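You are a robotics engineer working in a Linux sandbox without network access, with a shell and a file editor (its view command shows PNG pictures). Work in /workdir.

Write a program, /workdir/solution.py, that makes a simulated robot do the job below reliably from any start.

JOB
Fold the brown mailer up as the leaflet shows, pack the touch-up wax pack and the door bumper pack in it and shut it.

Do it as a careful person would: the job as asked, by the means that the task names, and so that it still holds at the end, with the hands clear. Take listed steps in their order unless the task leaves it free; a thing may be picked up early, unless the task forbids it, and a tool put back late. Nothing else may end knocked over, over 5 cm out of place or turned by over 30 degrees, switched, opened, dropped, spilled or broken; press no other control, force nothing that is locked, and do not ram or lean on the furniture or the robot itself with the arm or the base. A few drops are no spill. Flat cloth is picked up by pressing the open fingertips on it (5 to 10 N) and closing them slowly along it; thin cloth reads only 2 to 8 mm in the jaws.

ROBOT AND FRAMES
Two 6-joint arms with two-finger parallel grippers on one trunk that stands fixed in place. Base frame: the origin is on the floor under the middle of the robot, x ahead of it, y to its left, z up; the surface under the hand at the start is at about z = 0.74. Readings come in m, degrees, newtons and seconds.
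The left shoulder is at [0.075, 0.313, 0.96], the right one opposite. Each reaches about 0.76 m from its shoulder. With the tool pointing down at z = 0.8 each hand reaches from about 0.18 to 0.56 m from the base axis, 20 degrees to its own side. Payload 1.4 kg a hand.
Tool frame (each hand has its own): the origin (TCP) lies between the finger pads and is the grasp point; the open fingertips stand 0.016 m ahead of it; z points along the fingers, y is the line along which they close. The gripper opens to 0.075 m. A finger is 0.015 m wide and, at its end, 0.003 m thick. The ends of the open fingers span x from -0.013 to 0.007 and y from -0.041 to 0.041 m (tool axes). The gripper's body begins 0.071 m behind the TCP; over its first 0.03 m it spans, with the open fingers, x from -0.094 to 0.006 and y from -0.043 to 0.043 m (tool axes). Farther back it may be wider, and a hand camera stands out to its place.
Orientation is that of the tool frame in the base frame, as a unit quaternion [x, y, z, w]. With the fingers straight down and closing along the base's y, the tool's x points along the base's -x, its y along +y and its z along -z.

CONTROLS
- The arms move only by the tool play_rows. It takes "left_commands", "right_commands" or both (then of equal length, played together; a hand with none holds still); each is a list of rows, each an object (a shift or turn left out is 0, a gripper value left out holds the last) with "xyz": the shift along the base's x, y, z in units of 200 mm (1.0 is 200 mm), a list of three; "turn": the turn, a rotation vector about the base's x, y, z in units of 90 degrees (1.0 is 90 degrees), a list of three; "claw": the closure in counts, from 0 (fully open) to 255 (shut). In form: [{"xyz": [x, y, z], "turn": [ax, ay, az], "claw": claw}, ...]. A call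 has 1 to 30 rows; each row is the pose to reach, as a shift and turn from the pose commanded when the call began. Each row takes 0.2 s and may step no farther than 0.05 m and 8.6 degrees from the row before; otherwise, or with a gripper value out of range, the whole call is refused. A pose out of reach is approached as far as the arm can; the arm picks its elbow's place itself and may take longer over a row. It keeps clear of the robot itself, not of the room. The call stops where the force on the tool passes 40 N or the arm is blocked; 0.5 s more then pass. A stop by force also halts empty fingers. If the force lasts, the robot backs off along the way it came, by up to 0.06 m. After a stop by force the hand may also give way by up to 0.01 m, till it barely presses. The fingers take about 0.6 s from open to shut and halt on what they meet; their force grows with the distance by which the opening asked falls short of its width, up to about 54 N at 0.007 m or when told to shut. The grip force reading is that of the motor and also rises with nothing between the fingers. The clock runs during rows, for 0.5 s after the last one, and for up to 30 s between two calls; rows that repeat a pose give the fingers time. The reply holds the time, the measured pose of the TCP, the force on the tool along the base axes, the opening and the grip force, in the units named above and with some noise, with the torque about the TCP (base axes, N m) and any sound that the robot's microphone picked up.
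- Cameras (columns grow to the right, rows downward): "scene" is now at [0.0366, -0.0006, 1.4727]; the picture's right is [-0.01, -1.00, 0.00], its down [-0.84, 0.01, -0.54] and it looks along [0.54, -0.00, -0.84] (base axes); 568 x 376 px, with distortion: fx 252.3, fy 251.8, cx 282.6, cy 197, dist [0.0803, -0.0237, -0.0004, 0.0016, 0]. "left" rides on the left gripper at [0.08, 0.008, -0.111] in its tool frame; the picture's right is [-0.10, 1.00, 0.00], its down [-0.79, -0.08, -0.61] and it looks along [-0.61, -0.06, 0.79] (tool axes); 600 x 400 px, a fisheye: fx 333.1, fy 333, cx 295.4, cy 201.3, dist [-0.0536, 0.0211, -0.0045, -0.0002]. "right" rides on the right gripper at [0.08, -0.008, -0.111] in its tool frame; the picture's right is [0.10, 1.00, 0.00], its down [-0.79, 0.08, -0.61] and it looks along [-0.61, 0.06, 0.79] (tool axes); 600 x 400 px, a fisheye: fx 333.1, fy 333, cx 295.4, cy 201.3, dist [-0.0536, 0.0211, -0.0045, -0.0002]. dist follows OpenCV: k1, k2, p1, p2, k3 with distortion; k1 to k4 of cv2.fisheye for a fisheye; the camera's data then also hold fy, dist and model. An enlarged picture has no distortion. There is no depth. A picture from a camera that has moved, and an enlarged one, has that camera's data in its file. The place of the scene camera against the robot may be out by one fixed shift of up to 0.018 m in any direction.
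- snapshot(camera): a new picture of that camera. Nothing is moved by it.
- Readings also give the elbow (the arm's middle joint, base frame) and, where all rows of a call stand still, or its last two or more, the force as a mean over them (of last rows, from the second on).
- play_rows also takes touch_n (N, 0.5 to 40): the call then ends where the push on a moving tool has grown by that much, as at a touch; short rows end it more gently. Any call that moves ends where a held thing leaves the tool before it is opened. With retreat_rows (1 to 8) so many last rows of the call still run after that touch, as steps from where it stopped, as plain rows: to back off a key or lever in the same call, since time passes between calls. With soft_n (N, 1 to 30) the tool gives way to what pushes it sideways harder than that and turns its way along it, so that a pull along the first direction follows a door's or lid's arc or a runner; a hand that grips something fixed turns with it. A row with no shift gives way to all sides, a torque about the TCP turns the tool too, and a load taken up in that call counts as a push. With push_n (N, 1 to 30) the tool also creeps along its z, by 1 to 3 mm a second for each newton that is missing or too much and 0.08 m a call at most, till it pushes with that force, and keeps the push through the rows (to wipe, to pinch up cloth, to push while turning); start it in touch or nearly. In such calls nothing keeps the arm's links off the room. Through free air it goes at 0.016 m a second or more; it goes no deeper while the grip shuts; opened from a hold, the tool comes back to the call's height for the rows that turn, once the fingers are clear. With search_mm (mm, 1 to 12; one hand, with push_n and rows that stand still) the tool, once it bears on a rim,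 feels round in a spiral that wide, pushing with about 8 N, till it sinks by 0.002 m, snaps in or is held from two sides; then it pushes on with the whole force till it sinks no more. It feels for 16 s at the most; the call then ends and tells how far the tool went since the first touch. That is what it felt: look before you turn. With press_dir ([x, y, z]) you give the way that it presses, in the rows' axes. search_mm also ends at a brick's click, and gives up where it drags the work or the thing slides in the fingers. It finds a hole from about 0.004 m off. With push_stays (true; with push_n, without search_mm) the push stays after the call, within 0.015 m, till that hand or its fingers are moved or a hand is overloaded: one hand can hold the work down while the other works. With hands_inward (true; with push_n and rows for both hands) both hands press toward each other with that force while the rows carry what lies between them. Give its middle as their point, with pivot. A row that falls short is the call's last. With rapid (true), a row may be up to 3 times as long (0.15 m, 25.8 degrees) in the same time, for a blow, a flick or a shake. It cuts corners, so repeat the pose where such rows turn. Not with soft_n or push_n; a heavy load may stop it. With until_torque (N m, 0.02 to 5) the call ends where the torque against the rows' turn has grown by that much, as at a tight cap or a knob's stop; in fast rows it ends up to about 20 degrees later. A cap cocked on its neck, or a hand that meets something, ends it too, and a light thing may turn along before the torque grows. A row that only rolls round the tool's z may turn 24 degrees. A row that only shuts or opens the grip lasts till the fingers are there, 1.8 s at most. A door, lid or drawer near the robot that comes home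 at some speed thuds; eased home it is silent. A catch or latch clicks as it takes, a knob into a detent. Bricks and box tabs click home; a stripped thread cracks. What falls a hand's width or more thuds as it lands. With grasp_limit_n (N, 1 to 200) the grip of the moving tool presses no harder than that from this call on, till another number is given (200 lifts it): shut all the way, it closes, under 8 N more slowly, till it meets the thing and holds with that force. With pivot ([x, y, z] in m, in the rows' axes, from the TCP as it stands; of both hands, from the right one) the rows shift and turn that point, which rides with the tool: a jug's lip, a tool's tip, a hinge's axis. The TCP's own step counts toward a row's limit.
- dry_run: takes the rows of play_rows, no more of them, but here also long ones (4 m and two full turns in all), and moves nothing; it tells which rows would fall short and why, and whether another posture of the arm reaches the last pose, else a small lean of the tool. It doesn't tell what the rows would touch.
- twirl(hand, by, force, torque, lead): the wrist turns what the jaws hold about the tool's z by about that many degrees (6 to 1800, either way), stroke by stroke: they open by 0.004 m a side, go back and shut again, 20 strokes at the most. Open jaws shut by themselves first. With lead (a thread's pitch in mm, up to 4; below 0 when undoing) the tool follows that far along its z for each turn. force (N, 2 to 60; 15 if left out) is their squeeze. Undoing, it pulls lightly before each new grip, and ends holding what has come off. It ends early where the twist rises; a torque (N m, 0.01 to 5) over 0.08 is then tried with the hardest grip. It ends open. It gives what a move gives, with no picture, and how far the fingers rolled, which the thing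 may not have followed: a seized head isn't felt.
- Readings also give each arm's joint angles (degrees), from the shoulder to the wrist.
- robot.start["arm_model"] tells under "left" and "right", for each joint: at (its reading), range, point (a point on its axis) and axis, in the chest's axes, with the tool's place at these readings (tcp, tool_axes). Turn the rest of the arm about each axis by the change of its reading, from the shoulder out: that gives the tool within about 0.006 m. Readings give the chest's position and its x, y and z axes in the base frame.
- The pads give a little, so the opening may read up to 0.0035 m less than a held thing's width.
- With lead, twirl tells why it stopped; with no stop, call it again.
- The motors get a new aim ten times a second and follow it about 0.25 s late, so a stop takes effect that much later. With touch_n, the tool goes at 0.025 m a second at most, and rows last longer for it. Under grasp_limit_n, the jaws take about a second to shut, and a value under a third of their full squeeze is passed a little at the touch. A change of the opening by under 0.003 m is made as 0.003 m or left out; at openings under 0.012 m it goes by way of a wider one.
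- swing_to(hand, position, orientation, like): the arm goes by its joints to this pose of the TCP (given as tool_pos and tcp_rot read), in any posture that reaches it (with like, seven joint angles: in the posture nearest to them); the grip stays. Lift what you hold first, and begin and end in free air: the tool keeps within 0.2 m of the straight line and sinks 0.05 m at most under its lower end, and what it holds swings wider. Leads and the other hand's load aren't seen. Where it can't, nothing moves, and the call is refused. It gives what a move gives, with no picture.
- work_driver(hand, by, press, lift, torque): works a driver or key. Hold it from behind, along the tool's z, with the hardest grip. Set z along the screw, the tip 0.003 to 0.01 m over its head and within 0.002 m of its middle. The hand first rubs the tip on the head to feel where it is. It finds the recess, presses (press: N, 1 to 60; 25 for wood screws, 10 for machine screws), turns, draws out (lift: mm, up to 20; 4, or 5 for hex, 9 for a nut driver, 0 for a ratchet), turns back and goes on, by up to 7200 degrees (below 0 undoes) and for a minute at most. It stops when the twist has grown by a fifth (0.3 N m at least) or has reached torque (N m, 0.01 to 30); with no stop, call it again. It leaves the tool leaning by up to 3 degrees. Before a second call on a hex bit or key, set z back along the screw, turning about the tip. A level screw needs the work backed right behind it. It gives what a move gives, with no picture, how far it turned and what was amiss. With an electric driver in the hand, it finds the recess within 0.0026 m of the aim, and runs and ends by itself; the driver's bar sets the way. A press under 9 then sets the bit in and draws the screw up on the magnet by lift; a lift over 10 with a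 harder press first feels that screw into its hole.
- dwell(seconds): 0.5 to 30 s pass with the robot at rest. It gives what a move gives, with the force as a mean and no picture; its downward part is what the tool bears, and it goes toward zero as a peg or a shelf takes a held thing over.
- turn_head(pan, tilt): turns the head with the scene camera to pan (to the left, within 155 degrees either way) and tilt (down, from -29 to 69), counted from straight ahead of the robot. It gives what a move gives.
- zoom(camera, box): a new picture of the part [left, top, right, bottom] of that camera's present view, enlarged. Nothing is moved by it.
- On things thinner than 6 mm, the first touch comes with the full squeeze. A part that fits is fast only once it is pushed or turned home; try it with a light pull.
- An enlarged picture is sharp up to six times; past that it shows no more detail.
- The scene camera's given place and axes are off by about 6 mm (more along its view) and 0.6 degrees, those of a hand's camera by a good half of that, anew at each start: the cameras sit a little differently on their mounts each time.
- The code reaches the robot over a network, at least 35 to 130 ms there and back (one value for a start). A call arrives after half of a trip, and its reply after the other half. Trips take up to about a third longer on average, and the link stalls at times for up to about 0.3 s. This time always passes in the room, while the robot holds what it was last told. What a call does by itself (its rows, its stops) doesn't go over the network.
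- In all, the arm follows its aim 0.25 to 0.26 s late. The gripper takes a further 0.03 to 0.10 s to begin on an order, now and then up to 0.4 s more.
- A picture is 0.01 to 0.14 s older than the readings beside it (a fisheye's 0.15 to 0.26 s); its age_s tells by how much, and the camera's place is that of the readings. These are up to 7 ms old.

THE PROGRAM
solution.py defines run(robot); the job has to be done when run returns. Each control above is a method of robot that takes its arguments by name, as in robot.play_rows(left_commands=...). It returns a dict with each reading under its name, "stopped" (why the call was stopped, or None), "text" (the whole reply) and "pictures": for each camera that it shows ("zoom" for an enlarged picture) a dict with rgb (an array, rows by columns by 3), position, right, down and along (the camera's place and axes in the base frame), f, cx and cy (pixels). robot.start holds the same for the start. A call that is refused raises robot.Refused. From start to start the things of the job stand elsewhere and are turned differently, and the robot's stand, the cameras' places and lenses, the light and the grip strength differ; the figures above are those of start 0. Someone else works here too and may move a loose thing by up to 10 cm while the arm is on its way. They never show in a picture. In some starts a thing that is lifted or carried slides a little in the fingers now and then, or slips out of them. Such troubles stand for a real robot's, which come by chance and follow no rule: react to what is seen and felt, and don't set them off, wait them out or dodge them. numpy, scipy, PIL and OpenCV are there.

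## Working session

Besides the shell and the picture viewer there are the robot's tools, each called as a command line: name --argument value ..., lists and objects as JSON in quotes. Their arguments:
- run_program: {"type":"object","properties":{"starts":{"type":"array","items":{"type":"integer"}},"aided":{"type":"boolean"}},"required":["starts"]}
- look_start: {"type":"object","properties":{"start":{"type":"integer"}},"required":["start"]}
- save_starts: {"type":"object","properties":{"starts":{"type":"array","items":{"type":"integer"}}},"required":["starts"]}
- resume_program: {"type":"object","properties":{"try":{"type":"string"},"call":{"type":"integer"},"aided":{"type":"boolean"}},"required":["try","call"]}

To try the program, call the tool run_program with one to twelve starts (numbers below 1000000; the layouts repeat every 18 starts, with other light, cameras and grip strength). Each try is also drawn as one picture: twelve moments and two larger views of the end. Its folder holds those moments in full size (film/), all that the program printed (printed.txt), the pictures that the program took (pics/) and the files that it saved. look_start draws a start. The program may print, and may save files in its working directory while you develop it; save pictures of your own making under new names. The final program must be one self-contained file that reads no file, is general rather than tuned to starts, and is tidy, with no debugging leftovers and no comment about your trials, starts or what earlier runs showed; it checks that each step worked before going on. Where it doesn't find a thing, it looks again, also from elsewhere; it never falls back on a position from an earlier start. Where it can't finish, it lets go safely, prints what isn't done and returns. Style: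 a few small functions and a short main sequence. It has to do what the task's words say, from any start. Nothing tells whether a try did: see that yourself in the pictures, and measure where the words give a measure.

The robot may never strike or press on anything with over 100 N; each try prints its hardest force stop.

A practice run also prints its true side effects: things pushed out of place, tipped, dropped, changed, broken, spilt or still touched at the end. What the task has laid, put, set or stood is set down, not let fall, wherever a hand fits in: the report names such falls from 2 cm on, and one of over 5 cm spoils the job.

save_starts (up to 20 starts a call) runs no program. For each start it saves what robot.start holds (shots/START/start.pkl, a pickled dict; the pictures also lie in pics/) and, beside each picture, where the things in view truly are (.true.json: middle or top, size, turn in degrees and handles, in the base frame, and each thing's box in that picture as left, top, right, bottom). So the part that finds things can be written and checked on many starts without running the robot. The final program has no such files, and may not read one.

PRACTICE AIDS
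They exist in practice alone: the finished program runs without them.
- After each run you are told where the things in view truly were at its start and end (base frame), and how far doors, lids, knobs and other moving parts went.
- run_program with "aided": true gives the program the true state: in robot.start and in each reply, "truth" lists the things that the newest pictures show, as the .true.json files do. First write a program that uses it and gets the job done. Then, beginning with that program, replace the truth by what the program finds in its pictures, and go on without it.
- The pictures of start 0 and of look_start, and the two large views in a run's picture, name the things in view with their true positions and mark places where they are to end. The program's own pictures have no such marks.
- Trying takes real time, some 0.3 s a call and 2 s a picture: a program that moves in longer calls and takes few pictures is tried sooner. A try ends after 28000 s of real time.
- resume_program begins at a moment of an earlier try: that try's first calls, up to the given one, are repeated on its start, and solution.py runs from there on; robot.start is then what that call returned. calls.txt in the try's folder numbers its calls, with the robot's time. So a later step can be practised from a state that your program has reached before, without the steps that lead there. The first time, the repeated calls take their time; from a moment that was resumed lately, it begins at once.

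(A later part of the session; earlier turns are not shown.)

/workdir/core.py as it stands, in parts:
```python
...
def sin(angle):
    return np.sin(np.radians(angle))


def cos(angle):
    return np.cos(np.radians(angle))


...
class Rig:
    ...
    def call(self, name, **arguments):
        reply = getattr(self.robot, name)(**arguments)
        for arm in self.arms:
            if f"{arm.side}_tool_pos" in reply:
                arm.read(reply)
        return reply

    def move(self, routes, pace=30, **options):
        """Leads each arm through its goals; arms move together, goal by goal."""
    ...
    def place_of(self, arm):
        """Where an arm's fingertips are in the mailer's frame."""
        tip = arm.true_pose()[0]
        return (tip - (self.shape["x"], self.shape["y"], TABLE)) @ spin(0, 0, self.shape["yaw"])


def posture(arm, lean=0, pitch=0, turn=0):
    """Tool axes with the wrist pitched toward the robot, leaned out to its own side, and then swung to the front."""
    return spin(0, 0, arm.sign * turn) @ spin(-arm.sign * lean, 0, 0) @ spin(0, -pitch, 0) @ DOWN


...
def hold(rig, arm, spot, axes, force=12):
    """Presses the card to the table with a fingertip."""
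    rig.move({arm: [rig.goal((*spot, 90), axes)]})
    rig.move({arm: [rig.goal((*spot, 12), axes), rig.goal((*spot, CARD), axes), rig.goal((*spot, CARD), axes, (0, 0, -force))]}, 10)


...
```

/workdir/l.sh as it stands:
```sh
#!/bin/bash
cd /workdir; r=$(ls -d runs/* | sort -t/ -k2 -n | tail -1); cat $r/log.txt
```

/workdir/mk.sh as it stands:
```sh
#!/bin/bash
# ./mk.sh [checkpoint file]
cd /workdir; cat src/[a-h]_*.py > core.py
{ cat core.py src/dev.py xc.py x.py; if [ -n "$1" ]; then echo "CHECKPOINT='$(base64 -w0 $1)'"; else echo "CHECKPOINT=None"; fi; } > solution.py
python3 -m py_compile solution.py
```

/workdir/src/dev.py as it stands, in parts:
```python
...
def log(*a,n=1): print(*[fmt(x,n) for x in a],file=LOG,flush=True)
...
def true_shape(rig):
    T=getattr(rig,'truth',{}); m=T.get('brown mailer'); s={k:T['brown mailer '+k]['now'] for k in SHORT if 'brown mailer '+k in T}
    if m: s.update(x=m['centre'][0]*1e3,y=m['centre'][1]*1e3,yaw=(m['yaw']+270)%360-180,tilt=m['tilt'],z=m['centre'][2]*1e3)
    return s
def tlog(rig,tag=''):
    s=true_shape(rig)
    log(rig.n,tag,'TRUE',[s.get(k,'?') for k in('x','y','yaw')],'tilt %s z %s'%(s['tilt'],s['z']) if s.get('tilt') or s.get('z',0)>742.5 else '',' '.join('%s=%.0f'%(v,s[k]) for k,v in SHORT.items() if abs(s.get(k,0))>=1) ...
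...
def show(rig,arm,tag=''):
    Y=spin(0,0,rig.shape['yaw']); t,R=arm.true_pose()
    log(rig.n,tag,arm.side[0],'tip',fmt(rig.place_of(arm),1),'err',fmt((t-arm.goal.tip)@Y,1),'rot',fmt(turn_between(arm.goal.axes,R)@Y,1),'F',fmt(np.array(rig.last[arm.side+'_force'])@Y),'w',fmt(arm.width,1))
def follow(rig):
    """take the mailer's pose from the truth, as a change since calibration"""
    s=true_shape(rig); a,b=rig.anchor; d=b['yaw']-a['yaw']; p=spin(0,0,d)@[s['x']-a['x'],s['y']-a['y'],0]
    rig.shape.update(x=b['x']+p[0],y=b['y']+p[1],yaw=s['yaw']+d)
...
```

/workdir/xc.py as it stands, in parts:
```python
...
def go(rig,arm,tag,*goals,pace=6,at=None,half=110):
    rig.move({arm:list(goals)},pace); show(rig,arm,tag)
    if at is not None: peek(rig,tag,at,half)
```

```bash
cd /workdir; cat src/e_steps.py src/dev.py xc.py x.py chk.py tools.py
```

```text
# ---------------------------------------------------------------- moving and holding the mailer

def locate(rig, spread=(6, 6, 2)):
    """Looks where the mailer lies now."""
    view = scene_view(rig, placed_marks(rig.shape, rig.overview.camera.origin).points)
    rig.shape, support = fit_pose(view, rig.shape, spread)
    return support


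def on_table(shape, point):
    return spin(0, 0, shape["yaw"]) @ point + (shape["x"], shape["y"], TABLE)


def sliding_spots(rig, target):
    """A spot on the card for each hand: far apart, and in easy reach before and after the slide."""
    def strain(arm, spot):
        places = [on_table(shape, spot) for shape in (rig.shape, target)]
        return max(max(0, 280 - x, np.hypot(x - 75, arm.sign * y - 305) - 500, -arm.sign * y) for x, y, _ in places)
    spots = [(0, 195), (0, 125), (30, 125)] + [(-88, 118), (88, 118), (185, 108)] * (rig.shape.get("back wall", 0) < 10)
    pairs = [(np.array([*a, CARD]), np.array([b[0], -b[1], CARD])) for a in spots for b in spots]
    best = max(pairs, key=lambda pair: np.linalg.norm(pair[0] - pair[1]) - 5 * sum(map(strain, rig.arms, pair)))
    return dict(zip(rig.arms, best))


def slide(rig, **target):
    """Presses a fingertip on either side of the mailer and slides it to the target x, y and yaw."""
    start, target = rig.shape, {**rig.shape, **target}
    stages = [{name: start[name] + part * (target[name] - start[name]) for name in ("x", "y", "yaw")}
              for part in np.linspace(0, 1, 7)]
    routes = {}
    for arm, spot in sliding_spots(rig, target).items():
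        tips, axes = [on_table(stage, spot) for stage in stages], posture(arm, 15, 0, -10)
        pulls = 4 * unit(np.gradient(tips, axis=0)) + (0, 0, -8)
        routes[arm] = [Goal(tips[0] + (0, 0, rise), axes, jaws=0) for rise in (70, 10)]
        routes[arm] += [Goal(tip, axes, pull) for tip, pull in zip(tips[:1] + tips, [np.array([0, 0, -8]), *pulls])]
    rig.move({arm: route[:1] for arm, route in routes.items()})
    rig.move({arm: route[1:] for arm, route in routes.items()}, 7)
    rig.shape = target
    for arm in rig.arms: show(rig, arm, 'slid')
    let_go(rig, *rig.arms)
    park(rig)
    return locate(rig, (12, 12, 4))


def let_go(rig, *arms):
    """Eases the fingertips' push off where they stand, and lifts them."""
    rig.move({arm: [Goal(arm.true_pose()[0] + (0, 0, rise), arm.goal.axes, np.array([0, 0, push]))
                    for rise, push in ((0, -5), (0, 0), (40, 0))] for arm in arms}, 12)


def hold(rig, arm, spot, axes, force=12):
    """Presses the card to the table with a fingertip."""
    rig.move({arm: [rig.goal((*spot, 90), axes)]})
    rig.move({arm: [rig.goal((*spot, 12), axes), rig.goal((*spot, CARD), axes), rig.goal((*spot, CARD), axes, (0, 0, -force))]}, 10)


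def panel_point(rig, name, u, v, under=0, **angles):
    """Where a point of the flat blank, or one that far under it, gets to in the mailer's frame at these angles."""
    shape = {**rig.shape, **{key.replace("_", " "): angle for key, angle in angles.items()}, "x": 0, "y": 0, "yaw": 0}
    axes, origin = panel_frames(shape)[name]
    return origin + axes @ (u, v, -under) - (0, 0, TABLE)


def pry(rig, arm, edge, inward, width, axes_at):
    """Sets the fingertips on the table against a flat flap's edge, and lifts that edge by friction to 45 degrees."""
    edge, inward, up = np.array([*edge, 0.0]), np.array([*inward, 0.0]), np.array([0, 0, 1.0])
    axes = axes_at(10)
    rig.move({arm: [rig.goal(edge - 9 * inward + 70 * up, axes)]})
    rig.move({arm: [rig.goal(edge - 9 * inward + 10 * up, axes), rig.goal(edge - 9 * inward, axes, -3 * up)]}, 8)
    table = rig.place_of(arm)[2]; show(rig, arm, 'land')
    rig.move({arm: [rig.goal(edge - 2 * inward + table * up, axes, 9 * inward - 3.5 * up)]}, 4)
    contact = rig.place_of(arm); show(rig, arm, 'push')
    if contact[2] - table > 2 or abs((contact - edge) @ inward + 2) > 6:
        raise Trouble("the fingertips missed a flap's edge")
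    for part in ((4, 7, 10), (10, 6, 12), (20, 5, 18)), ((32, 3, 24), (45, 0, 30)):
        rig.move({arm: [rig.goal(contact + width * ((1 - cos(angle)) * inward + sin(angle) * up), axes_at(lean),
                                 force * (cos(angle) * inward - sin(angle) * up))
                        for angle, force, lean in part]}, 4)
        show(rig, arm, 'pry'); peek(rig, 'pry', edge, 110)


# ================================================================ DEV
import pickle, base64, traceback, time
SHORT={'front wall':'F','back wall':'B','left front ear':'lfe','right front ear':'rfe','left back ear':'lbe','right back ear':'rbe','left outer wall':'lo','left wall top':'lt','left inner wall':'li','right outer wall':'ro','right wall top':'rt','right inner wall':'ri','lid':'L','left lid wing':'lw','right lid wing':'rw','tuck flap':'T'}
LOG=open('log.txt','w'); REC=[]; PICS=[]
def fmt(x,n=0):
    if isinstance(x,(np.ndarray,list,tuple)): return ' '.join(fmt(v,n) for v in x)
    if isinstance(x,(float,np.floating)): return '%.*f'%(n,x)
    return str(x)
def log(*a,n=1): print(*[fmt(x,n) for x in a],file=LOG,flush=True)
_call=Rig.call
def call(rig,name,**k):
    r=_call(rig,name,**k); rig.n=getattr(rig,'n',0)+1
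    extra=[l for l in r['text'].split('\n') if l.strip() and not l.startswith(('left_','right_','time','chest','head','taken')) and 'joints allow' not in l and 'its own' not in l]
    if r['stopped'] or extra: log(rig.n,name,r['stopped'],str(extra)[-260:])
    if r.get('truth') and r.get('pictures'): rig.truth={t['name']:t for t in r['truth']}
    if name in('play_rows','dwell'):
        rig.last={k:v for k,v in r.items() if k not in('text','truth','pictures')}
        REC.append(dict(n=rig.n,r=rig.last,arms={a.side:dict(q=a.joints,aim=a.aim,drift=a.drift,fr=a.friction,cmd=a.command,goal=tuple(a.goal)) for a in rig.arms if a.side+'_commands' in k}))
    return r
Rig.call=call
def true_shape(rig):
    T=getattr(rig,'truth',{}); m=T.get('brown mailer'); s={k:T['brown mailer '+k]['now'] for k in SHORT if 'brown mailer '+k in T}
    if m: s.update(x=m['centre'][0]*1e3,y=m['centre'][1]*1e3,yaw=(m['yaw']+270)%360-180,tilt=m['tilt'],z=m['centre'][2]*1e3)
    return s
def tlog(rig,tag=''):
    s=true_shape(rig)
    log(rig.n,tag,'TRUE',[s.get(k,'?') for k in('x','y','yaw')],'tilt %s z %s'%(s['tilt'],s['z']) if s.get('tilt') or s.get('z',0)>742.5 else '',' '.join('%s=%.0f'%(v,s[k]) for k,v in SHORT.items() if abs(s.get(k,0))>=1),n=0)
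def peek(rig,tag='',at=(0,0,30),half=130):
    c=rig.goal(np.array(at,float),DOWN).tip
    v=scene_view(rig,[c+(0,half,0),c-(0,half,0)],0); tlog(rig,tag); PICS.append((rig.n,tag,dict(rig.shape),true_shape(rig),tuple(v.camera))); return v
def show(rig,arm,tag=''):
    Y=spin(0,0,rig.shape['yaw']); t,R=arm.true_pose()
    log(rig.n,tag,arm.side[0],'tip',fmt(rig.place_of(arm),1),'err',fmt((t-arm.goal.tip)@Y,1),'rot',fmt(turn_between(arm.goal.axes,R)@Y,1),'F',fmt(np.array(rig.last[arm.side+'_force'])@Y),'w',fmt(arm.width,1))
def follow(rig):
    """take the mailer's pose from the truth, as a change since calibration"""
    s=true_shape(rig); a,b=rig.anchor; d=b['yaw']-a['yaw']; p=spin(0,0,d)@[s['x']-a['x'],s['y']-a['y'],0]
    rig.shape.update(x=b['x']+p[0],y=b['y']+p[1],yaw=s['yaw']+d)
def save(rig,name):
    d={k:v for k,v in rig.__dict__.items() if k!='robot'}
    o=rig.overview; d['overview']=({k:v for k,v in o.picture.items() if k!='rgb'},o.colours.shape,tuple(o.camera))
    d['arms']=[{**a.__dict__,'goal':tuple(a.goal)} for a in rig.arms]; del d['left'],d['right']
    pickle.dump(d,open('ck_%s.pkl'%name,'wb')); log('CHECKPOINT',name,'call',rig.n)
def load(robot,blob):
    d=pickle.loads(base64.b64decode(blob)); rig=Rig.__new__(Rig); rig.__dict__.update(d); rig.robot=robot; arms=[]
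    for s in d['arms']:
        a=Arm.__new__(Arm); a.__dict__.update(s); a.goal=Goal(*s['goal']); arms.append(a)
    rig.arms=rig.left,rig.right=tuple(arms); p,sh,cam=d['overview']
    rig.overview=View({**p,'rgb':np.zeros(sh,np.uint8)}); rig.overview.camera=Camera(*cam); return rig
def run(robot):
    rig=load(robot,CHECKPOINT) if CHECKPOINT else Rig(robot)
    try: experiment(rig)
    except Exception: log(traceback.format_exc()[-700:])
    pickle.dump((REC,PICS),open('rec.pkl','wb'))
def start(rig):
    t=time.process_time(); support,trust,fit,shots,mounts=calibrate(rig)
    log('support',support,'trust',np.sort(trust)[:6],'scene',fit.values,fit.support.mean(),'cpu',time.process_time()-t,n=2)
    peek(rig,'cal',(60,0,0),300); log('shape',list(rig.shape.values())); rig.anchor=(true_shape(rig),dict(rig.shape))
    pickle.dump([(a.side,q,v.picture) for a,q,v in shots],open('shots.pkl','wb')); save(rig,'cal')
def go(rig,arm,tag,*goals,pace=6,at=None,half=110):
    rig.move({arm:list(goals)},pace); show(rig,arm,tag)
    if at is not None: peek(rig,tag,at,half)
def experiment(rig):
    L,R=rig.arms; at=(110,-80,30); G=rig.goal
    hold(rig,L,(160,50),posture(L,20,20,0),15); show(rig,L,'hold')
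    pry(rig,R,(183,-135.7),(0,1),53.4,lambda l:posture(R,l,15))
    go(rig,R,'under',G((165,-108,28),posture(R,40,5,15)),G((150,-96,10),posture(R,50,0,25)),G((148,-92,5),posture(R,50,0,25)),pace=4,at=at)
    let_go(rig,L); hold(rig,L,(0,60),posture(L,0,15,-90),12); save(rig,'under')
    def wall(a,r,v,under,*p): return G(panel_point(rig,'back wall',56.6+r,v,under,back_wall=a),posture(R,*p))
    go(rig,R,'a20',wall(10,90,-89,0,50,0,25),wall(20,90,-87,2,52,0,25),pace=4,at=at)
    go(rig,R,'a45',wall(32,88,-82,5,55,0,22),wall(45,85,-75,7,55,0,15),pace=5,at=at)
    go(rig,R,'a70',wall(58,80,-72,8,55,0,8),wall(70,75,-70,8,55,0,0),at=at)
    go(rig,R,'a85',wall(78,62,-70,9,55,0,0),wall(85,52,-70,8,55,0,0),at=at); save(rig,'a85')
"""design aid: clearance of the gripper to the panels"""
from core import *
import pickle
ZS=[16,8,-8,-11,-31,-43,-49,-52,-57]; XS=[-5,-12,-25,-28,-45,-60,-80,-92,-92]; TS=[2.3,3.5,6,7,15,20,23,24,24]
def cloud(w):
    P=[];L=[]
    for z in np.r_[np.arange(16,-10,-2.),np.arange(-10,-72,-4.)]:
        x0=np.interp(-z,-np.array(ZS),XS); t=np.interp(-z,-np.array(ZS),TS)
        for s in (1,-1):
            for x in np.linspace(x0,6.5,int((6.5-x0)/3)+2):
                for y in np.linspace(0,t,int(t/3)+2):
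                    if y in(0,t) or x in(x0,6.5) or z==16: P.append((x,s*(w/2+y),z)); L.append(('tip' if z>6 else 'fin')+('' if w<5 else '+-'[s<0]))
    def box(x0,x1,y0,y1,z0,z1,l):
        for x in np.linspace(x0,x1,int((x1-x0)/5)+2):
            for y in np.linspace(y0,y1,int((y1-y0)/5)+2):
                for z in np.linspace(z0,z1,int((z1-z0)/5)+2):
                    if x in(x0,x1) or y in(y0,y1) or z in(z0,z1): P.append((x,y,z)); L.append(l)
    box(-94,6,-43,43,-88,-71,'rail'); box(-74,-14,-30,30,-230,-88,'wrist'); box(-14,95,-16,16,-125,-101,'cam')
    return np.array(P)-(0,0,16),np.array(L)
CL={}
def slab(P,outline):
    a=outline; b=np.roll(a,-1,0); d=P[:,None,:2]-a; e=b-a; f=np.clip((d*e).sum(-1)/(e*e).sum(-1),0,1)
    dist=np.linalg.norm(d-f[...,None]*e,axis=-1).min(1); c=e[:,0]*d[...,1]-e[:,1]*d[...,0]
    dist[(c>=0).all(1)|(c<=0).all(1)]=0
    return np.hypot(dist,np.maximum(abs(P[:,2])-1.4,0))
ck=pickle.load(open('runs/011_start15/ck_cal.pkl','rb')); ARMS={}
for st in ck['arms']:
    A=Arm.__new__(Arm); A.__dict__.update(st); A.offsets=np.zeros(6); ARMS[A.side]=A
L_,R_=ARMS['left'],ARMS['right']
AB={'front wall':'F','back wall':'B','left front ear':'lfe','right front ear':'rfe','left back ear':'lbe','right back ear':'rbe','left outer wall':'lo','left wall top':'lt','left inner wall':'li','right outer wall':'ro','right wall top':'rt','right inner wall':'ri','lid':'L','left lid wing':'lw','right lid wing':'rw','tuck flap':'T','floor':'floor'}
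def check(tag,arm,tip,R,w=0,x=390,y=0,near=8,**ang):
    shape=dict(x=0,y=0,yaw=0,**{k:ang[v] for k,v in AB.items() if v in ang})
    if w not in CL: CL[w]=cloud(w)
    C,Lb=CL[w]; P=C@R.T+tip+(0,0,TABLE); out=[]
    for n,(ax,o) in panel_frames(shape).items():
        d=slab((P-o)@ax,PANELS[n].outline)
        s=' '.join('%s%.0f'%(l,d[Lb==l].min()) for l in sorted(set(Lb[d<near])))
        if s: out.append(AB[n]+':'+s)
    big=~np.char.startswith(Lb,'tip')&~np.char.startswith(Lb,'fin'); low=P[big,2].min()-TABLE
    q=arm.solve(np.array(tip,float)+(x,y,TABLE),R,arm.home); t,RR,Pv,_=arm.chain(q); miss=np.linalg.norm(t-tip-(x,y,TABLE))
    m=np.minimum(q-arm.limits[:,0],arm.limits[:,1]-q); m[2]=q[2]-28
    print('%-10s'%tag,np.round(tip).astype(int),'| '+', '.join(out),'| low %.0f xmin %.0f wrist x%.0f z%.0f | j%d margin %.0f'%(low,P[:,0].min()+x,Pv[3:,0].min(),Pv[3:,2].min(),m.argmin()+1,m.min()),'MISS %.0f'%miss if miss>.5 else '')
import json, cv2, numpy as np, glob
def load(path):
    c=json.load(open(path.replace('.png','.json')))
    for k in ('position','right','down','along','dist'):
        if k in c: c[k]=np.array(c[k],float)
    c['rgb']=cv2.imread(path)[:,:,::-1].copy()
    return c
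def proj(c,P):
    P=np.asarray(P,float); q=(P-c['position'])@np.array([c['right'],c['down'],c['along']]).T
    x,y=q[...,0]/q[...,2],q[...,1]/q[...,2]
    if c.get('model')=='fisheye':
        r=np.hypot(q[...,0],q[...,1])+1e-12; t=np.arctan2(r,q[...,2]); k=c['dist']
        d=t*(1+k[0]*t**2+k[1]*t**4+k[2]*t**6+k[3]*t**8); x,y=q[...,0]/r*d,q[...,1]/r*d
    elif 'dist' in c:
        k=c['dist']; r=x*x+y*y; g=1+k[0]*r+k[1]*r*r+k[4]*r**3
        x,y=x*g+2*k[2]*x*y+k[3]*(r+2*x*x),y*g+k[2]*(r+2*y*y)+2*k[3]*x*y
    return np.stack([c['f']*x+c['cx'],c.get('fy',c['f'])*y+c['cy']],-1)
def sheet(files,out,cols=3,w=568):
    ims=[]
    for f in files:
        i=cv2.imread(f) if isinstance(f,str) else f
        i=cv2.resize(i,(w,int(w*2/3)),interpolation=cv2.INTER_AREA if w<i.shape[1] else cv2.INTER_CUBIC)
        if isinstance(f,str): cv2.putText(i,f.split('/')[-1][:-4],(4,16),0,0.5,(0,255,255),1)
        ims.append(i)
    while len(ims)%cols: ims.append(ims[0]*0)
    cv2.imwrite(out,np.vstack([np.hstack(ims[k:k+cols]) for k in range(0,len(ims),cols)]))
if __name__=='__main__':
    import sys
    run=sorted(glob.glob('runs/*'),key=lambda s:int(s.split('/')[1].split('_')[0]))[-1] if sys.argv[1]=='last' else glob.glob('runs/%s*'%sys.argv[1])[0]
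    fs=[f for f in sorted(glob.glob(run+'/pics/*.png')) if not f.split('/')[-1].startswith('000')]
    cols=int(sys.argv[2]) if len(sys.argv)>2 else 3
    w=int(sys.argv[3]) if len(sys.argv)>3 else 480
    if len(sys.argv)>4: fs=eval('fs[%s]'%sys.argv[4])
    print(run,len(fs)); sheet(fs,'tmp/a.png',cols,w)
```

resume_program --try "013_start11" --call 70 --aided true

```text
start 11: the program ran to its end; ended at 104 s after 5 calls; force stops 0; side effects: care box lid is still touched; care box right dust is still touched; picture: runs/014_start11/film.png
truly, at the start (base frame, m): brown mailer middle [0.404, -0.057, 0.741], turned -54.0 degrees; touch-up wax pack middle [0.473, 0.249, 0.749], turned 162.0 degrees; brown mailer inside top [0.407, -0.055, 0.743], turned -54.0 degrees; door bumper pack middle [0.513, -0.408, 0.749], turned 157.0 degrees; black bar pull middle [0.531, 0.65, 0.825], turned -95.0 degrees; cabinet hinge carton middle [0.37, 0.73, 0.832], turned 180.0 degrees; brown mailer right front ear middle [0.402, -0.201, 0.741], turned to -0.0 degrees (shut 90.0, open 0.0); brown mailer left lid wing middle [0.482, 0.131, 0.741], turned to 0.0 degrees (shut 90.0, open 0.0); brown mailer left inner wall middle [0.289, 0.099, 0.741], turned to 0.0 degrees (shut 90.0, open 0.0)
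truly, at the end (base frame, m): brown mailer middle [0.402, 0.009, 0.742], turned -86.0 degrees; touch-up wax pack middle [0.473, 0.249, 0.749], turned 162.0 degrees; brown mailer inside top [0.406, 0.01, 0.743], turned -86.0 degrees; door bumper pack middle [0.513, -0.408, 0.749], turned 157.0 degrees; brown mailer right lid wing middle [0.585, -0.083, 0.742], turned to 0.0 degrees (shut 90.0, open 0.0); brown mailer left lid wing middle [0.569, 0.127, 0.742], turned to 0.1 degrees (shut 90.0, open 0.0); brown mailer lid middle [0.576, 0.022, 0.741], turned to 0.0 degrees (shut 90.0, open 0.0); brown mailer right back ear middle [0.497, -0.099, 0.742], turned to 0.0 degrees (shut 90.0, open 0.0); brown mailer back wall middle [0.49, 0.016, 0.742], turned to -0.0 degrees (shut 90.0, open 0.0); brown mailer left back ear middle [0.48, 0.131, 0.742], turned to 0.0 degrees (shut 90.0, open 0.0); brown mailer tuck flap middle [0.659, 0.029, 0.742], turned to 0.0 degrees (shut 90.0, open 0.0); brown mailer left outer wall middle [0.393, 0.134, 0.742], turned to 0.0 degrees (shut 90.0, open 0.0); brown mailer right outer wall middle [0.412, -0.115, 0.742], turned to -0.0 degrees (shut 90.0, open 0.0); brown mailer right wall top middle [0.414, -0.15, 0.742], turned to -0.0 degrees (shut 90.0, open 0.0); brown mailer right inner wall middle [0.417, -0.184, 0.742], turned to 0.0 degrees (shut 90.0, open 0.0); brown mailer left wall top middle [0.391, 0.169, 0.742], turned to -0.1 degrees (shut 90.0, open 0.0)
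truly, parts that move: brown mailer right front ear turns from 90 (shut) to 0 (open) degrees: -0 at the start, -0 to -0 on the way, 0 at the end; brown mailer left lid wing turns from 90 (shut) to 0 (open) degrees: 0 at the start, 0 to 0.1 on the way, 0.1 at the end; brown mailer left inner wall turns from 90 (shut) to 0 (open) degrees: 0 at the start, 0 to 0.1 on the way, 0.1 at the end; brown mailer right inner wall turns from 90 (shut) to 0 (open) degrees: 0 at the start, 0 to 0 on the way, 0 at the end; brown mailer right wall top turns from 90 (shut) to 0 (open) degrees: 0.1 at the start, -0 to 0.1 on the way, -0 at the end; brown mailer left wall top turns from 90 (shut) to 0 (open) degrees: 0.2 at the start, -0.1 to 0.2 on the way, -0.1 at the end; brown mailer right outer wall turns from 90 (shut) to 0 (open) degrees: -0 at the start, -0 to -0 on the way, -0 at the end; brown mailer left outer wall turns from 90 (shut) to 0 (open) degrees: -0 at the start, -0 to -0 on the way, 0 at the end
```

```bash
cd /workdir; ./l.sh; cat runs/014_start11/calls.txt | tail -8 | cut -c1-300
```

```text
72 hold l tip 157.4 55.2 0.5 err -2.6 5.2 -2.3 rot 1.0 0.5 0.5 F -3 1 17 w 0.0
74 land r tip 176.8 -145.0 -1.4 err -6.2 -0.3 -1.4 rot -0.1 1.1 -0.1 F -12 -3 5 w 0.0
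75 push r tip 179.1 -128.7 0.1 err -3.9 9.0 1.5 rot 1.2 1.0 0.7 F 9 -7 5 w 0.0
Traceback (most recent call last):
  File "solution.py", line 771, in run
    try: experiment(rig)
         ~~~~~~~~~~^^^^^
  File "solution.py", line 785, in experiment
    pry(rig,R,(183,-135.7),(0,1),53.4,lambda l:posture(R,l,15))
    ~~~^^^^^^^^^^^^^^^^^^^^^^^^^^^^^^^^^^^^^^^^^^^^^^^^^^^^^^^^
  File "solution.py", line 713, in pry
    raise Trouble("the fingertips missed a flap's edge")
<run_path>.Trouble: the fingertips missed a flap's edge

68 88.6 s play_rows
69 88.7 s zoom
70 89.0 s zoom
71 92.8 s play_rows
72 95.8 s play_rows
73 99.5 s play_rows
74 102.2 s play_rows
75 104.2 s play_rows
```

View /workdir/runs/014_start11/film.png

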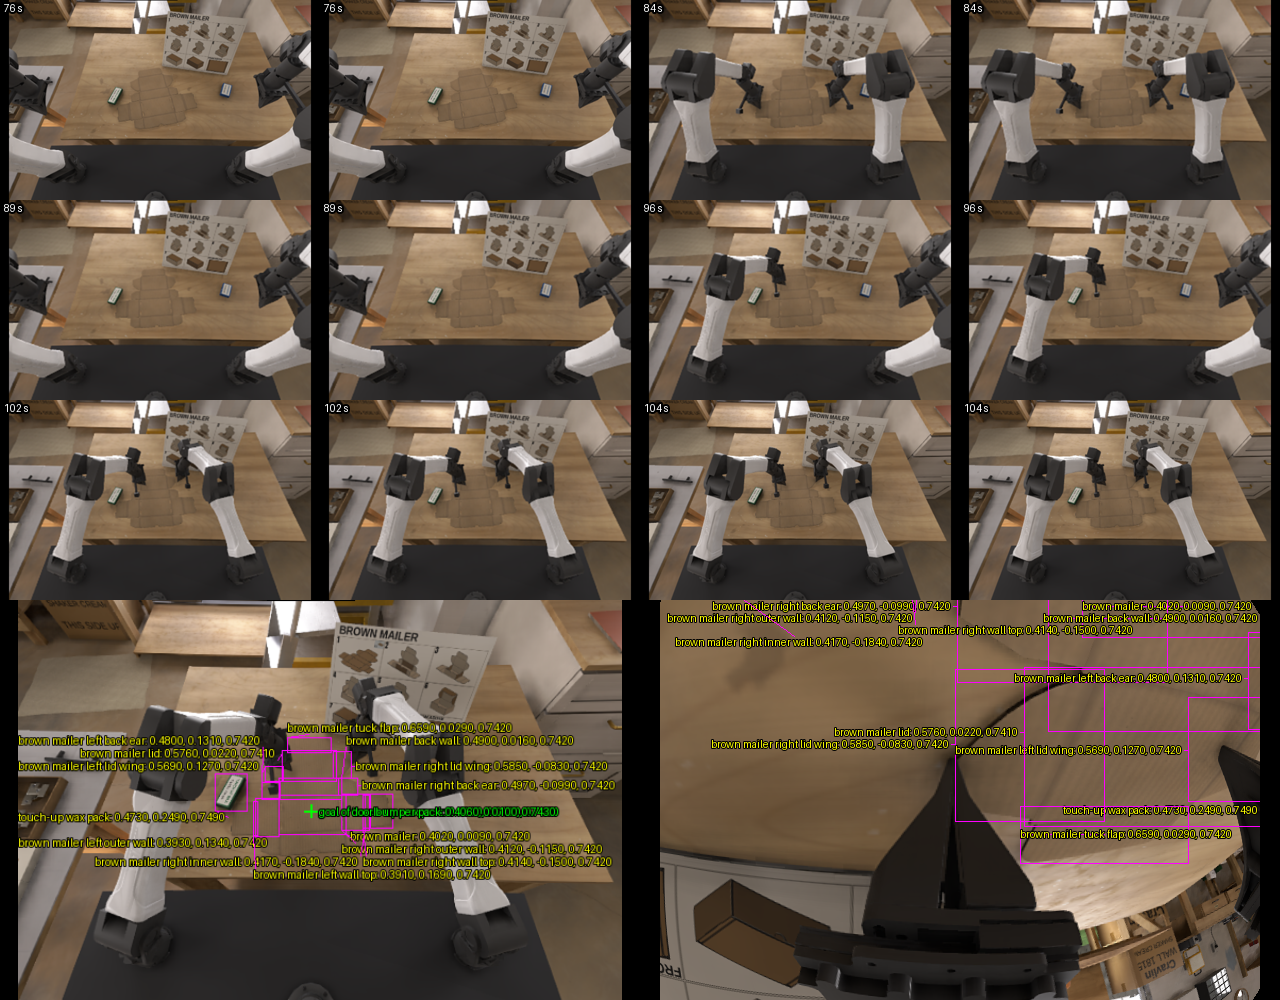

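```bash
cd /workdir; ls runs/014_start11 runs/014_start11/film runs/014_start11/pics; cat runs/013_start11/log.txt
```

```text
runs/014_start11:
calls.txt
film
film.png
log.txt
pics
printed.txt
rec.pkl
solution.py

runs/014_start11/film:
00_76s.png
01_76s.png
02_84s.png
03_84s.png
04_89s.png
05_89s.png
06_96s.png
07_96s.png
08_102s.png
09_102s.png
10_104s.png
11_104s.png

runs/014_start11/pics:
086_zoom.json
086_zoom.png
66 slid l tip -0.4 197.9 3.4 err -0.4 2.9 0.6 rot 0.6 -0.0 -0.0 F -7 -1 8 w 0.0
66 slid r tip -6.4 -196.4 3.7 err -6.4 -1.4 0.9 rot -0.0 1.7 0.0 F 7 -1 7 w 0.0
support 0.38 391.63 -3.12 1.80
70 slid TRUE 402 9 4  
CHECKPOINT slid call 70
72 hold l tip -2.4 61.4 4.4 err -2.4 1.4 1.6 rot 0.3 -0.0 -0.3 F -1 0 17 w 0.0
74 land r tip 140.6 -129.4 -0.9 err -4.7 0.3 -0.9 rot -0.1 0.9 -0.1 F -3 -1 4 w 0.0
75 push r tip 149.2 -104.0 6.2 err 0.4 20.8 5.7 rot 2.2 -0.8 1.4 F -2 -1 -1 w 0.0
76 push TRUE 404 10 5  
77 e20 r tip 151.4 -101.7 14.6 err 2.4 20.6 0.1 rot 2.6 -0.9 1.3 F 3 -0 -2 w 0.0
78 e20 TRUE 404 10 5  
79 e50 r tip 154.8 -108.9 30.7 err 5.8 0.8 -1.2 rot -0.2 -0.8 -0.3 F 8 1 -1 w 0.0
80 e50 TRUE 404 10 5  
81 under r tip 146.6 -92.1 5.1 err 0.6 -0.1 1.1 rot -0.1 0.2 -0.1 F 1 -1 2 w 0.0
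82 under TRUE 404 10 5  
83 a20 r tip 140.1 -87.0 25.7 err -1.7 -0.0 -4.6 rot -0.3 0.8 -0.2 F 3 0 -2 w 0.0
84 a20 TRUE 404 10 5  
85 a45 r tip 123.0 -75.1 57.6 err 1.4 -0.1 1.0 rot -0.1 -0.3 -0.1 F -6 -0 1 w 0.0
86 a45 TRUE 404 10 5  
87 a70 r tip 90.2 -70.4 69.4 err 0.4 -0.4 0.2 rot -0.0 -0.3 -0.2 F -7 0 1 w 0.0
88 a70 TRUE 404 10 5  
89 a85 r tip 68.1 -70.2 49.1 err -1.0 -0.2 -3.4 rot -0.3 0.7 -0.1 F 8 -1 -3 w 0.0
90 a85 TRUE 404 10 5  
CHECKPOINT a85 call 90
```

```bash
cd /workdir; cat runs/012_start11/log.txt | head -20; cat >> xc.py <<'EOF'
def hpeek(rig,arm,tag='',box=(150,130,450,330)):
    rig.call('zoom',camera=arm.side,box=list(box)); tlog(rig,tag)
EOF
cat > x.py <<'EOF'
def experiment(rig):
    L,R=rig.arms; at=(110,-80,30); G=rig.goal
    hold(rig,L,(160,50),posture(L,20,20,0),15); show(rig,L,'hold')
    ax=posture(R,10,15)
    go(rig,R,'up',G((183,-150,70),ax),pace=30)
    go(rig,R,'land',G((183,-150,10),ax),G((183,-150,0),ax,(0,0,-3)),pace=8); hpeek(rig,R)
    z=rig.place_of(R)[2]
    for f in 3,6,9,12:
        go(rig,R,'push%d'%f,G((183,-138,z),ax,(0,f,-3.5)),pace=4); hpeek(rig,R)
    go(rig,R,'lift',G((183,-130,z+8),ax,(0,10,0)),pace=4); hpeek(rig,R)
    go(rig,R,'lift',G((183,-128,z+16),ax,(0,8,0)),pace=4); hpeek(rig,R)
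EOF
./mk.sh runs/013_start11/ck_slid.pkl
```

```text
support 0.26 trust 0.53 0.78 0.84 0.85 0.87 0.90 scene -17.31 -24.12 8.60 -0.13 0.00 -2.24 0.38 cpu 5.97
40 cal TRUE 404 -57 36  
shape 390.4 -69.9 33.9
CHECKPOINT cal call 40
(0, 0, 0, -60) 240 the arm would meet the robot's body
(25, 30, 0, -45) 310 the arm would meet the robot's body
(0, 0, -90, -60) 230 the arm would meet the robot's body
(45, 0, 0, -150) 250 the arm would meet the robot's body
(50, 0, 30, -120) 300 the arm would meet the robot's body
(25, 0, 90, -40) 400 joint 6 at its end (1 is at the shoulder)
(10, 0, 70, -40) 230 joint 6 at its end (1 is at the shoulder)
(25, 0, 60, -40) 280 the arm would meet the robot's body
(0, 20, 0, -90) 290 the arm would meet the robot's body
(0, -20, -90, -40) 230 the arm would meet the robot's body
53 slide l tip -27.0 117.3 4.0 err 3.0 2.3 1.2 rot 0.1 -0.8 -0.1 F -3 -4 9 w 0.0
53 slide r tip -32.6 -104.7 3.6 err -2.6 10.3 0.8 rot 1.8 0.6 0.0 F 4 -4 5 w 0.0
54 slide l tip -25.3 120.7 4.0 err 4.7 5.7 1.2 rot 0.9 -1.3 0.1 F -3 -3 8 w 0.0
54 slide r tip -44.9 -102.5 4.0 err -14.9 12.5 1.2 rot 2.9 3.2 -0.2 F 6 -3 6 w 0.0
55 slide l tip -21.6 122.2 4.1 err 8.4 7.2 1.3 rot 1.3 -2.0 0.4 F -2 -3 5 w 0.0
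55 slide r tip -23.0 -107.1 4.1 err 7.0 7.9 1.3 rot 1.7 -1.5 0.1 F 2 -3 9 w 0.0
```

resume_program --try "013_start11" --call 70 --aided true

```text
start 11: the program ran to its end; ended at 111 s after 17 calls; force stops 0; side effects: care box lid is still touched; picture: runs/015_start11/film.png
truly, at the start (base frame, m): brown mailer middle [0.404, -0.057, 0.741], turned -54.0 degrees; touch-up wax pack middle [0.473, 0.249, 0.749], turned 162.0 degrees; brown mailer inside top [0.407, -0.055, 0.743], turned -54.0 degrees; door bumper pack middle [0.513, -0.408, 0.749], turned 157.0 degrees; black bar pull middle [0.531, 0.65, 0.825], turned -95.0 degrees; cabinet hinge carton middle [0.37, 0.73, 0.832], turned 180.0 degrees; brown mailer right front ear middle [0.402, -0.201, 0.741], turned to -0.0 degrees (shut 90.0, open 0.0); brown mailer left lid wing middle [0.482, 0.131, 0.741], turned to 0.0 degrees (shut 90.0, open 0.0); brown mailer left inner wall middle [0.289, 0.099, 0.741], turned to 0.0 degrees (shut 90.0, open 0.0)
truly, at the end (base frame, m): brown mailer middle [0.403, 0.009, 0.742], turned -85.0 degrees; touch-up wax pack middle [0.473, 0.249, 0.749], turned 162.0 degrees; brown mailer inside top [0.407, 0.009, 0.743], turned -85.0 degrees; door bumper pack middle [0.513, -0.408, 0.749], turned 157.0 degrees; brown mailer right lid wing middle [0.587, -0.081, 0.742], turned to 0.0 degrees (shut 90.0, open 0.0); brown mailer left lid wing middle [0.569, 0.128, 0.742], turned to 0.1 degrees (shut 90.0, open 0.0); brown mailer lid middle [0.577, 0.024, 0.741], turned to 0.0 degrees (shut 90.0, open 0.0); brown mailer back wall middle [0.491, 0.016, 0.742], turned to -0.0 degrees (shut 90.0, open 0.0); brown mailer left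 back ear middle [0.48, 0.131, 0.742], turned to 0.0 degrees (shut 90.0, open 0.0); brown mailer right back ear middle [0.499, -0.098, 0.742], turned to 0.0 degrees (shut 90.0, open 0.0); brown mailer tuck flap middle [0.66, 0.031, 0.742], turned to 0.0 degrees (shut 90.0, open 0.0); brown mailer left outer wall middle [0.393, 0.133, 0.742], turned to 0.0 degrees (shut 90.0, open 0.0); brown mailer right outer wall middle [0.414, -0.116, 0.742], turned to 0.0 degrees (shut 90.0, open 0.0); brown mailer left wall top middle [0.39, 0.168, 0.742], turned to -0.1 degrees (shut 90.0, open 0.0); brown mailer right wall top middle [0.417, -0.151, 0.742], turned to -0.0 degrees (shut 90.0, open 0.0); brown mailer left inner wall middle [0.387, 0.202, 0.742], turned to 0.1 degrees (shut 90.0, open 0.0)
truly, parts that move: brown mailer right front ear turns from 90 (shut) to 0 (open) degrees: -0 at the start, -0 to -0 on the way, 0 at the end; brown mailer left lid wing turns from 90 (shut) to 0 (open) degrees: 0 at the start, 0 to 0.1 on the way, 0.1 at the end; brown mailer left inner wall turns from 90 (shut) to 0 (open) degrees: 0 at the start, 0 to 0.1 on the way, 0.1 at the end; brown mailer right inner wall turns from 90 (shut) to 0 (open) degrees: 0 at the start, 0 to 0 on the way, 0 at the end; brown mailer right wall top turns from 90 (shut) to 0 (open) degrees: -0 at the start, -0 to -0 on the way, -0 at the end; brown mailer left wall top turns from 90 (shut) to 0 (open) degrees: -0.1 at the start, -0.1 to -0.1 on the way, -0.1 at the end; brown mailer left front ear turns from 90 (shut) to 0 (open) degrees: 0 at the start, 0 to 0 on the way, 0 at the end; brown mailer right outer wall turns from 90 (shut) to 0 (open) degrees: -0 at the start, -0 to -0 on the way,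 0 at the end
```

```bash
cd /workdir; ./l.sh; python3 tools.py last 3 500
```

```text
72 hold l tip 157.4 55.2 0.5 err -2.6 5.2 -2.3 rot 1.0 0.5 0.5 F -3 1 17 w 0.0
73 up r tip 184.0 -148.7 73.8 err 1.0 1.3 3.8 rot 0.2 -0.8 0.2 F -13 -3 -1 w 0.0
74 land r tip 177.3 -150.7 -1.4 err -5.7 -0.7 -1.4 rot -0.2 1.0 0.1 F -11 -3 4 w 0.0
75  TRUE 402 9 4  
76 push3 r tip 177.2 -132.7 -0.5 err -5.8 5.3 0.9 rot 0.2 1.3 0.2 F -4 -3 3 w 0.0
77  TRUE 402 9 4  
78 push6 r tip 176.8 -130.6 -0.7 err -6.2 7.4 0.7 rot 0.3 1.1 0.3 F -4 -7 5 w 0.0
79  TRUE 402 9 4  
80 push9 r tip 176.9 -128.6 -0.3 err -6.1 9.4 1.0 rot 0.5 1.1 0.5 F -5 -9 6 w 0.0
81  TRUE 402 9 4  
82 push12 r tip 176.8 -127.1 -0.4 err -6.2 10.9 0.9 rot 0.7 1.1 0.5 F -13 -14 5 w 0.0
83  TRUE 402 9 4  
84 lift r tip 179.5 -126.6 4.7 err -3.5 3.4 -1.9 rot 0.6 0.8 0.4 F 2 -10 -0 w 0.0
85  TRUE 403 9 5  rw=3
86 lift r tip 177.6 -71.7 25.0 err -5.4 56.3 10.4 rot 6.2 -1.0 4.5 F -8 -2 -1 w 0.0
87  TRUE 403 9 5  
runs/015_start11 8
```

View /workdir/tmp/a.png

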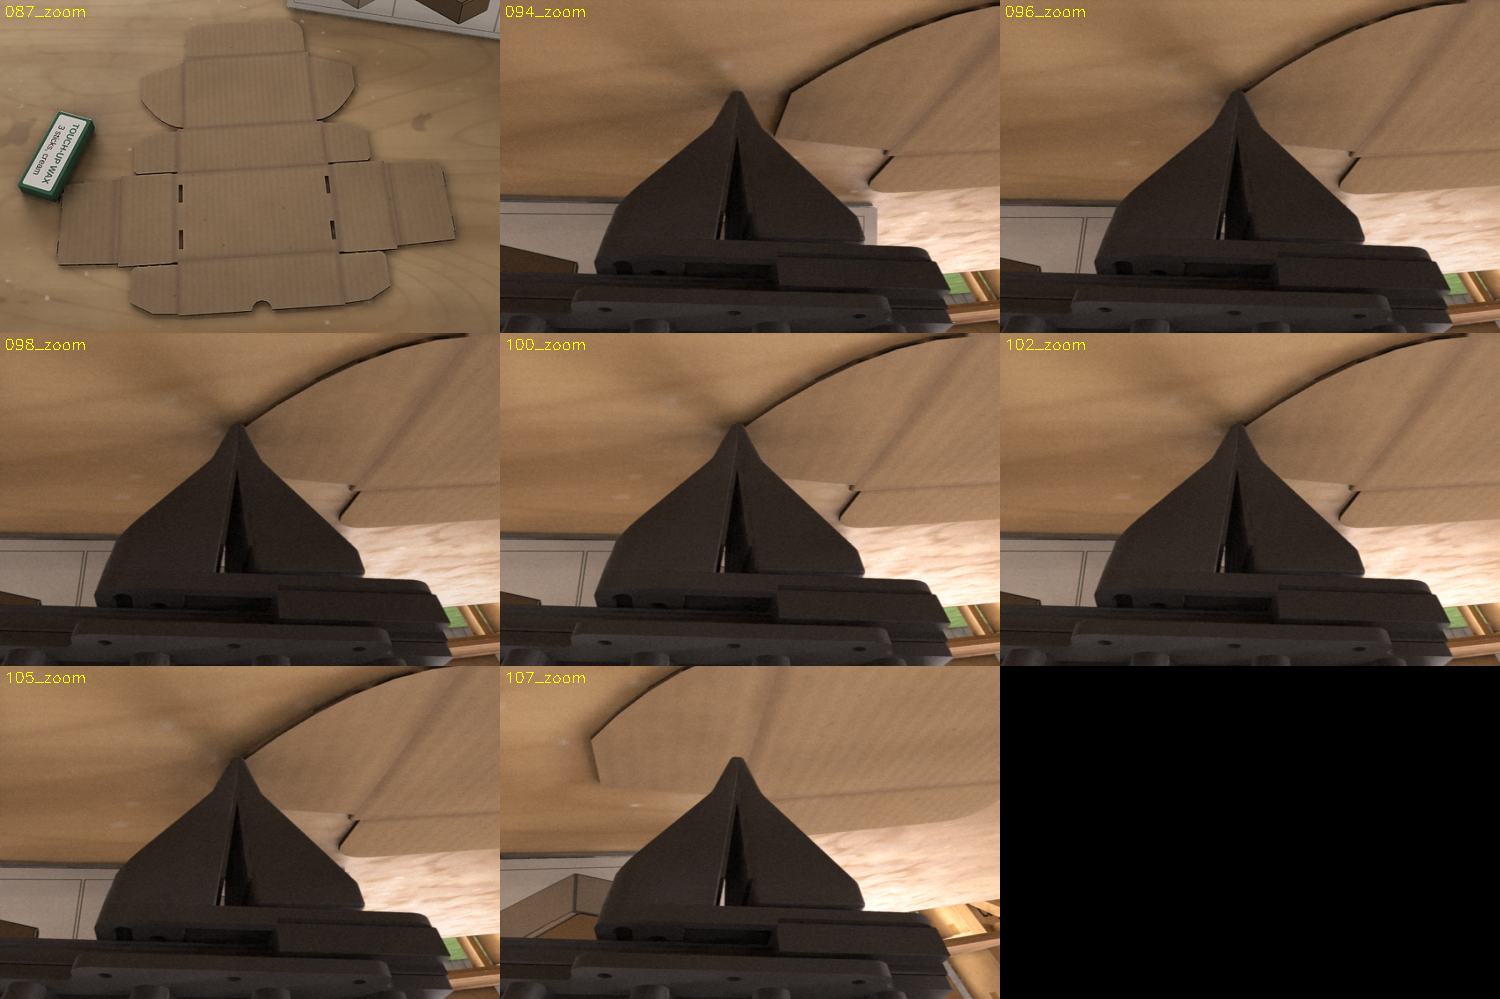

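```bash
cd /workdir; cat > x.py <<'EOF'
def trial(rig,arm,tag,edge,width,name,lean,pitch,jaws,F,pace=3,turn=0):
    G=rig.goal; ax=posture(arm,lean,pitch,turn); inn=np.array([0,-arm.sign,0.]); up=np.array([0,0,1.]); edge=np.array([*edge,0.])
    off=ax[:,1]*np.sign(ax[:,1]@inn)*jaws/2   # tip centre from the outer finger
    def g(p,f=(0,0,0)): return G(p+off,ax,f,jaws)
    rig.move({arm:[g(edge-10*inn+40*up)]})
    rig.move({arm:[g(edge-10*inn+10*up),g(edge-10*inn,-3*up)]},8)
    z=(rig.place_of(arm)-off)[2]
    rig.move({arm:[g(edge-2*inn+z*up,F*inn-3*up)]},4); c=rig.place_of(arm)-off
    res=[]
    for part in (3,6,9),(14,20):
        rig.move({arm:[g(c+width*((1-cos(a))*inn+sin(a)*up),F*(cos(a)*inn-sin(a)*up)) for a in part]},pace)
        p=rig.place_of(arm)-off; rig.call('zoom',camera=arm.side,box=[150,130,450,330]); res+=[p-c,true_shape(rig).get(name,'?')]
    log(tag,'lean',lean,'pitch',pitch,'jaws',jaws,'F',F,'z',z,'c',c-edge,'|',res[0],'ang',res[1],'|',res[2],'ang',res[3])
    rig.move({arm:[g(edge-12*inn+25*up)]},20)
    if true_shape(rig).get(name,9)>2:
        rig.move({arm:[G(edge+10*inn+45*up,ax),G(edge+10*inn+3*up,ax,-4*up)]},12); rig.call('dwell',seconds=8)
        rig.move({arm:[G(edge+45*up,ax)]},12); rig.call('zoom',camera=arm.side,box=[0,0,600,400]); log('   rest',true_shape(rig).get(name,'?'))
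    follow(rig)
def experiment(rig):
    L,R=rig.arms
    hold(rig,L,(88,50),posture(L,20,10,0),15); show(rig,L,'hold')
    for a in (0,0,0,4),(0,0,0,8),(10,0,0,4),(-10,0,0,4),(25,0,0,4),(0,15,0,4),(8,0,40,4),(8,0,40,8):
        trial(rig,R,'ear',(83,-142.3),52,'right back ear',*a)
EOF
./mk.sh runs/013_start11/ck_slid.pkl
```

```text
(no output)
```

resume_program --try "013_start11" --call 70 --aided true

```text
start 11: the program ran to its end; ended at 267 s after 94 calls; force stops 0; side effects: care box back is still touched; picture: runs/016_start11/film.png
truly, at the start (base frame, m): brown mailer middle [0.404, -0.057, 0.741], turned -54.0 degrees; touch-up wax pack middle [0.473, 0.249, 0.749], turned 162.0 degrees; brown mailer inside top [0.407, -0.055, 0.743], turned -54.0 degrees; door bumper pack middle [0.513, -0.408, 0.749], turned 157.0 degrees; black bar pull middle [0.531, 0.65, 0.825], turned -95.0 degrees; cabinet hinge carton middle [0.37, 0.73, 0.832], turned 180.0 degrees; brown mailer right front ear middle [0.402, -0.201, 0.741], turned to -0.0 degrees (shut 90.0, open 0.0); brown mailer left lid wing middle [0.482, 0.131, 0.741], turned to 0.0 degrees (shut 90.0, open 0.0); brown mailer left inner wall middle [0.289, 0.099, 0.741], turned to 0.0 degrees (shut 90.0, open 0.0)
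truly, at the end (base frame, m): brown mailer middle [0.402, 0.01, 0.742], turned -86.0 degrees; touch-up wax pack middle [0.473, 0.249, 0.749], turned 162.0 degrees; brown mailer inside top [0.406, 0.01, 0.743], turned -86.0 degrees; door bumper pack middle [0.513, -0.408, 0.749], turned 157.0 degrees; brown mailer left back ear middle [0.48, 0.131, 0.742], turned to 0.0 degrees (shut 90.0, open 0.0); brown mailer back wall middle [0.49, 0.016, 0.741], turned to -0.0 degrees (shut 90.0, open 0.0); brown mailer right back ear middle [0.497, -0.098, 0.742], turned to 0.0 degrees (shut 90.0, open 0.0); brown mailer right wall top middle [0.414, -0.15, 0.742], turned to -0.0 degrees (shut 90.0, open 0.0); brown mailer right outer wall middle [0.412, -0.115, 0.742], turned to 0.0 degrees (shut 90.0, open 0.0); brown mailer left lid wing middle [0.569, 0.128, 0.742], turned to 0.0 degrees (shut 90.0, open 0.0); brown mailer lid middle [0.576, 0.023, 0.742], turned to 0.0 degrees (shut 90.0, open 0.0); brown mailer left outer wall middle [0.393, 0.134, 0.742], turned to 0.0 degrees (shut 90.0, open 0.0); brown mailer right inner wall middle [0.417, -0.184, 0.742], turned to 0.0 degrees (shut 90.0, open 0.0); brown mailer right lid wing middle [0.585, -0.082, 0.742], turned to 0.0 degrees (shut 90.0, open 0.0); brown mailer left wall top middle [0.391, 0.169, 0.742], turned to -0.1 degrees (shut 90.0, open 0.0); brown mailer left inner wall middle [0.388, 0.203, 0.742], turned to 0.0 degrees (shut 90.0, open 0.0)
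truly, parts that move: brown mailer right front ear turns from 90 (shut) to 0 (open) degrees: -0 at the start, -0 to -0 on the way, 0 at the end; brown mailer left lid wing turns from 90 (shut) to 0 (open) degrees: 0 at the start, 0 to 0 on the way, 0 at the end; brown mailer left inner wall turns from 90 (shut) to 0 (open) degrees: 0 at the start, 0 to 0.1 on the way, 0 at the end; brown mailer right inner wall turns from 90 (shut) to 0 (open) degrees: 0 at the start, 0 to 0 on the way, 0 at the end; brown mailer right wall top turns from 90 (shut) to 0 (open) degrees: -0 at the start, -0 to -0 on the way, -0 at the end; brown mailer left wall top turns from 90 (shut) to 0 (open) degrees: -0.1 at the start, -0.1 to -0.1 on the way, -0.1 at the end; brown mailer left front ear turns from 90 (shut) to 0 (open) degrees: 0 at the start, 0 to 0 on the way, 0 at the end; brown mailer right outer wall turns from 90 (shut) to 0 (open) degrees: -0 at the start, -0 to -0 on the way, 0 at the end
```

```bash
cd /workdir; ./l.sh; python3 tools.py last 6 300
```

```text
72 hold l tip 85.3 53.5 1.2 err -2.7 3.5 -1.6 rot 0.7 0.3 0.2 F -5 2 17 w 0.0
ear lean 0 pitch 0 jaws 0 F 4 z -1.3 c -3.1 1.3 -1.3 | 0.1 1.3 3.2 ang 0.9 | 0.6 3.0 12.6 ang 11.2
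   rest 0.0
ear lean 0 pitch 0 jaws 0 F 8 z -1.4 c -1.4 5.0 -0.9 | 1.0 1.4 6.5 ang 5.4 | 0.6 1.4 8.8 ang 7.6
   rest 0.0
ear lean 10 pitch 0 jaws 0 F 4 z -1.2 c -1.3 2.5 -0.6 | 0.4 0.5 4.2 ang 2.4 | 0.4 1.2 10.8 ang 9.7
   rest 0.0
ear lean -10 pitch 0 jaws 0 F 4 z -1.4 c -1.3 2.4 -1.6 | 0.5 0.5 2.9 ang 0.2 | 1.2 1.2 10.4 ang 8.3
   rest 0.0
ear lean 25 pitch 0 jaws 0 F 4 z -0.9 c -0.3 2.2 0.1 | -0.3 2.0 4.8 ang -0.0 | -2.2 19.0 15.1 ang 0.0
ear lean 0 pitch 15 jaws 0 F 4 z 0.9 c -4.7 1.4 1.4 | 0.4 0.4 3.7 ang 1.0 | 0.5 1.4 11.0 ang 9.4
   rest 0.0
ear lean 8 pitch 0 jaws 40 F 4 z -1.4 c -2.2 4.7 -0.2 | 0.8 0.6 3.7 ang 2.0 | 0.7 0.9 8.6 ang 7.3
   rest 0.0
ear lean 8 pitch 0 jaws 40 F 8 z -1.5 c -1.1 6.5 0.1 | 0.6 1.2 6.8 ang 5.5 | 0.6 1.1 6.9 ang 5.8
   rest 0.0
runs/016_start11 24
```

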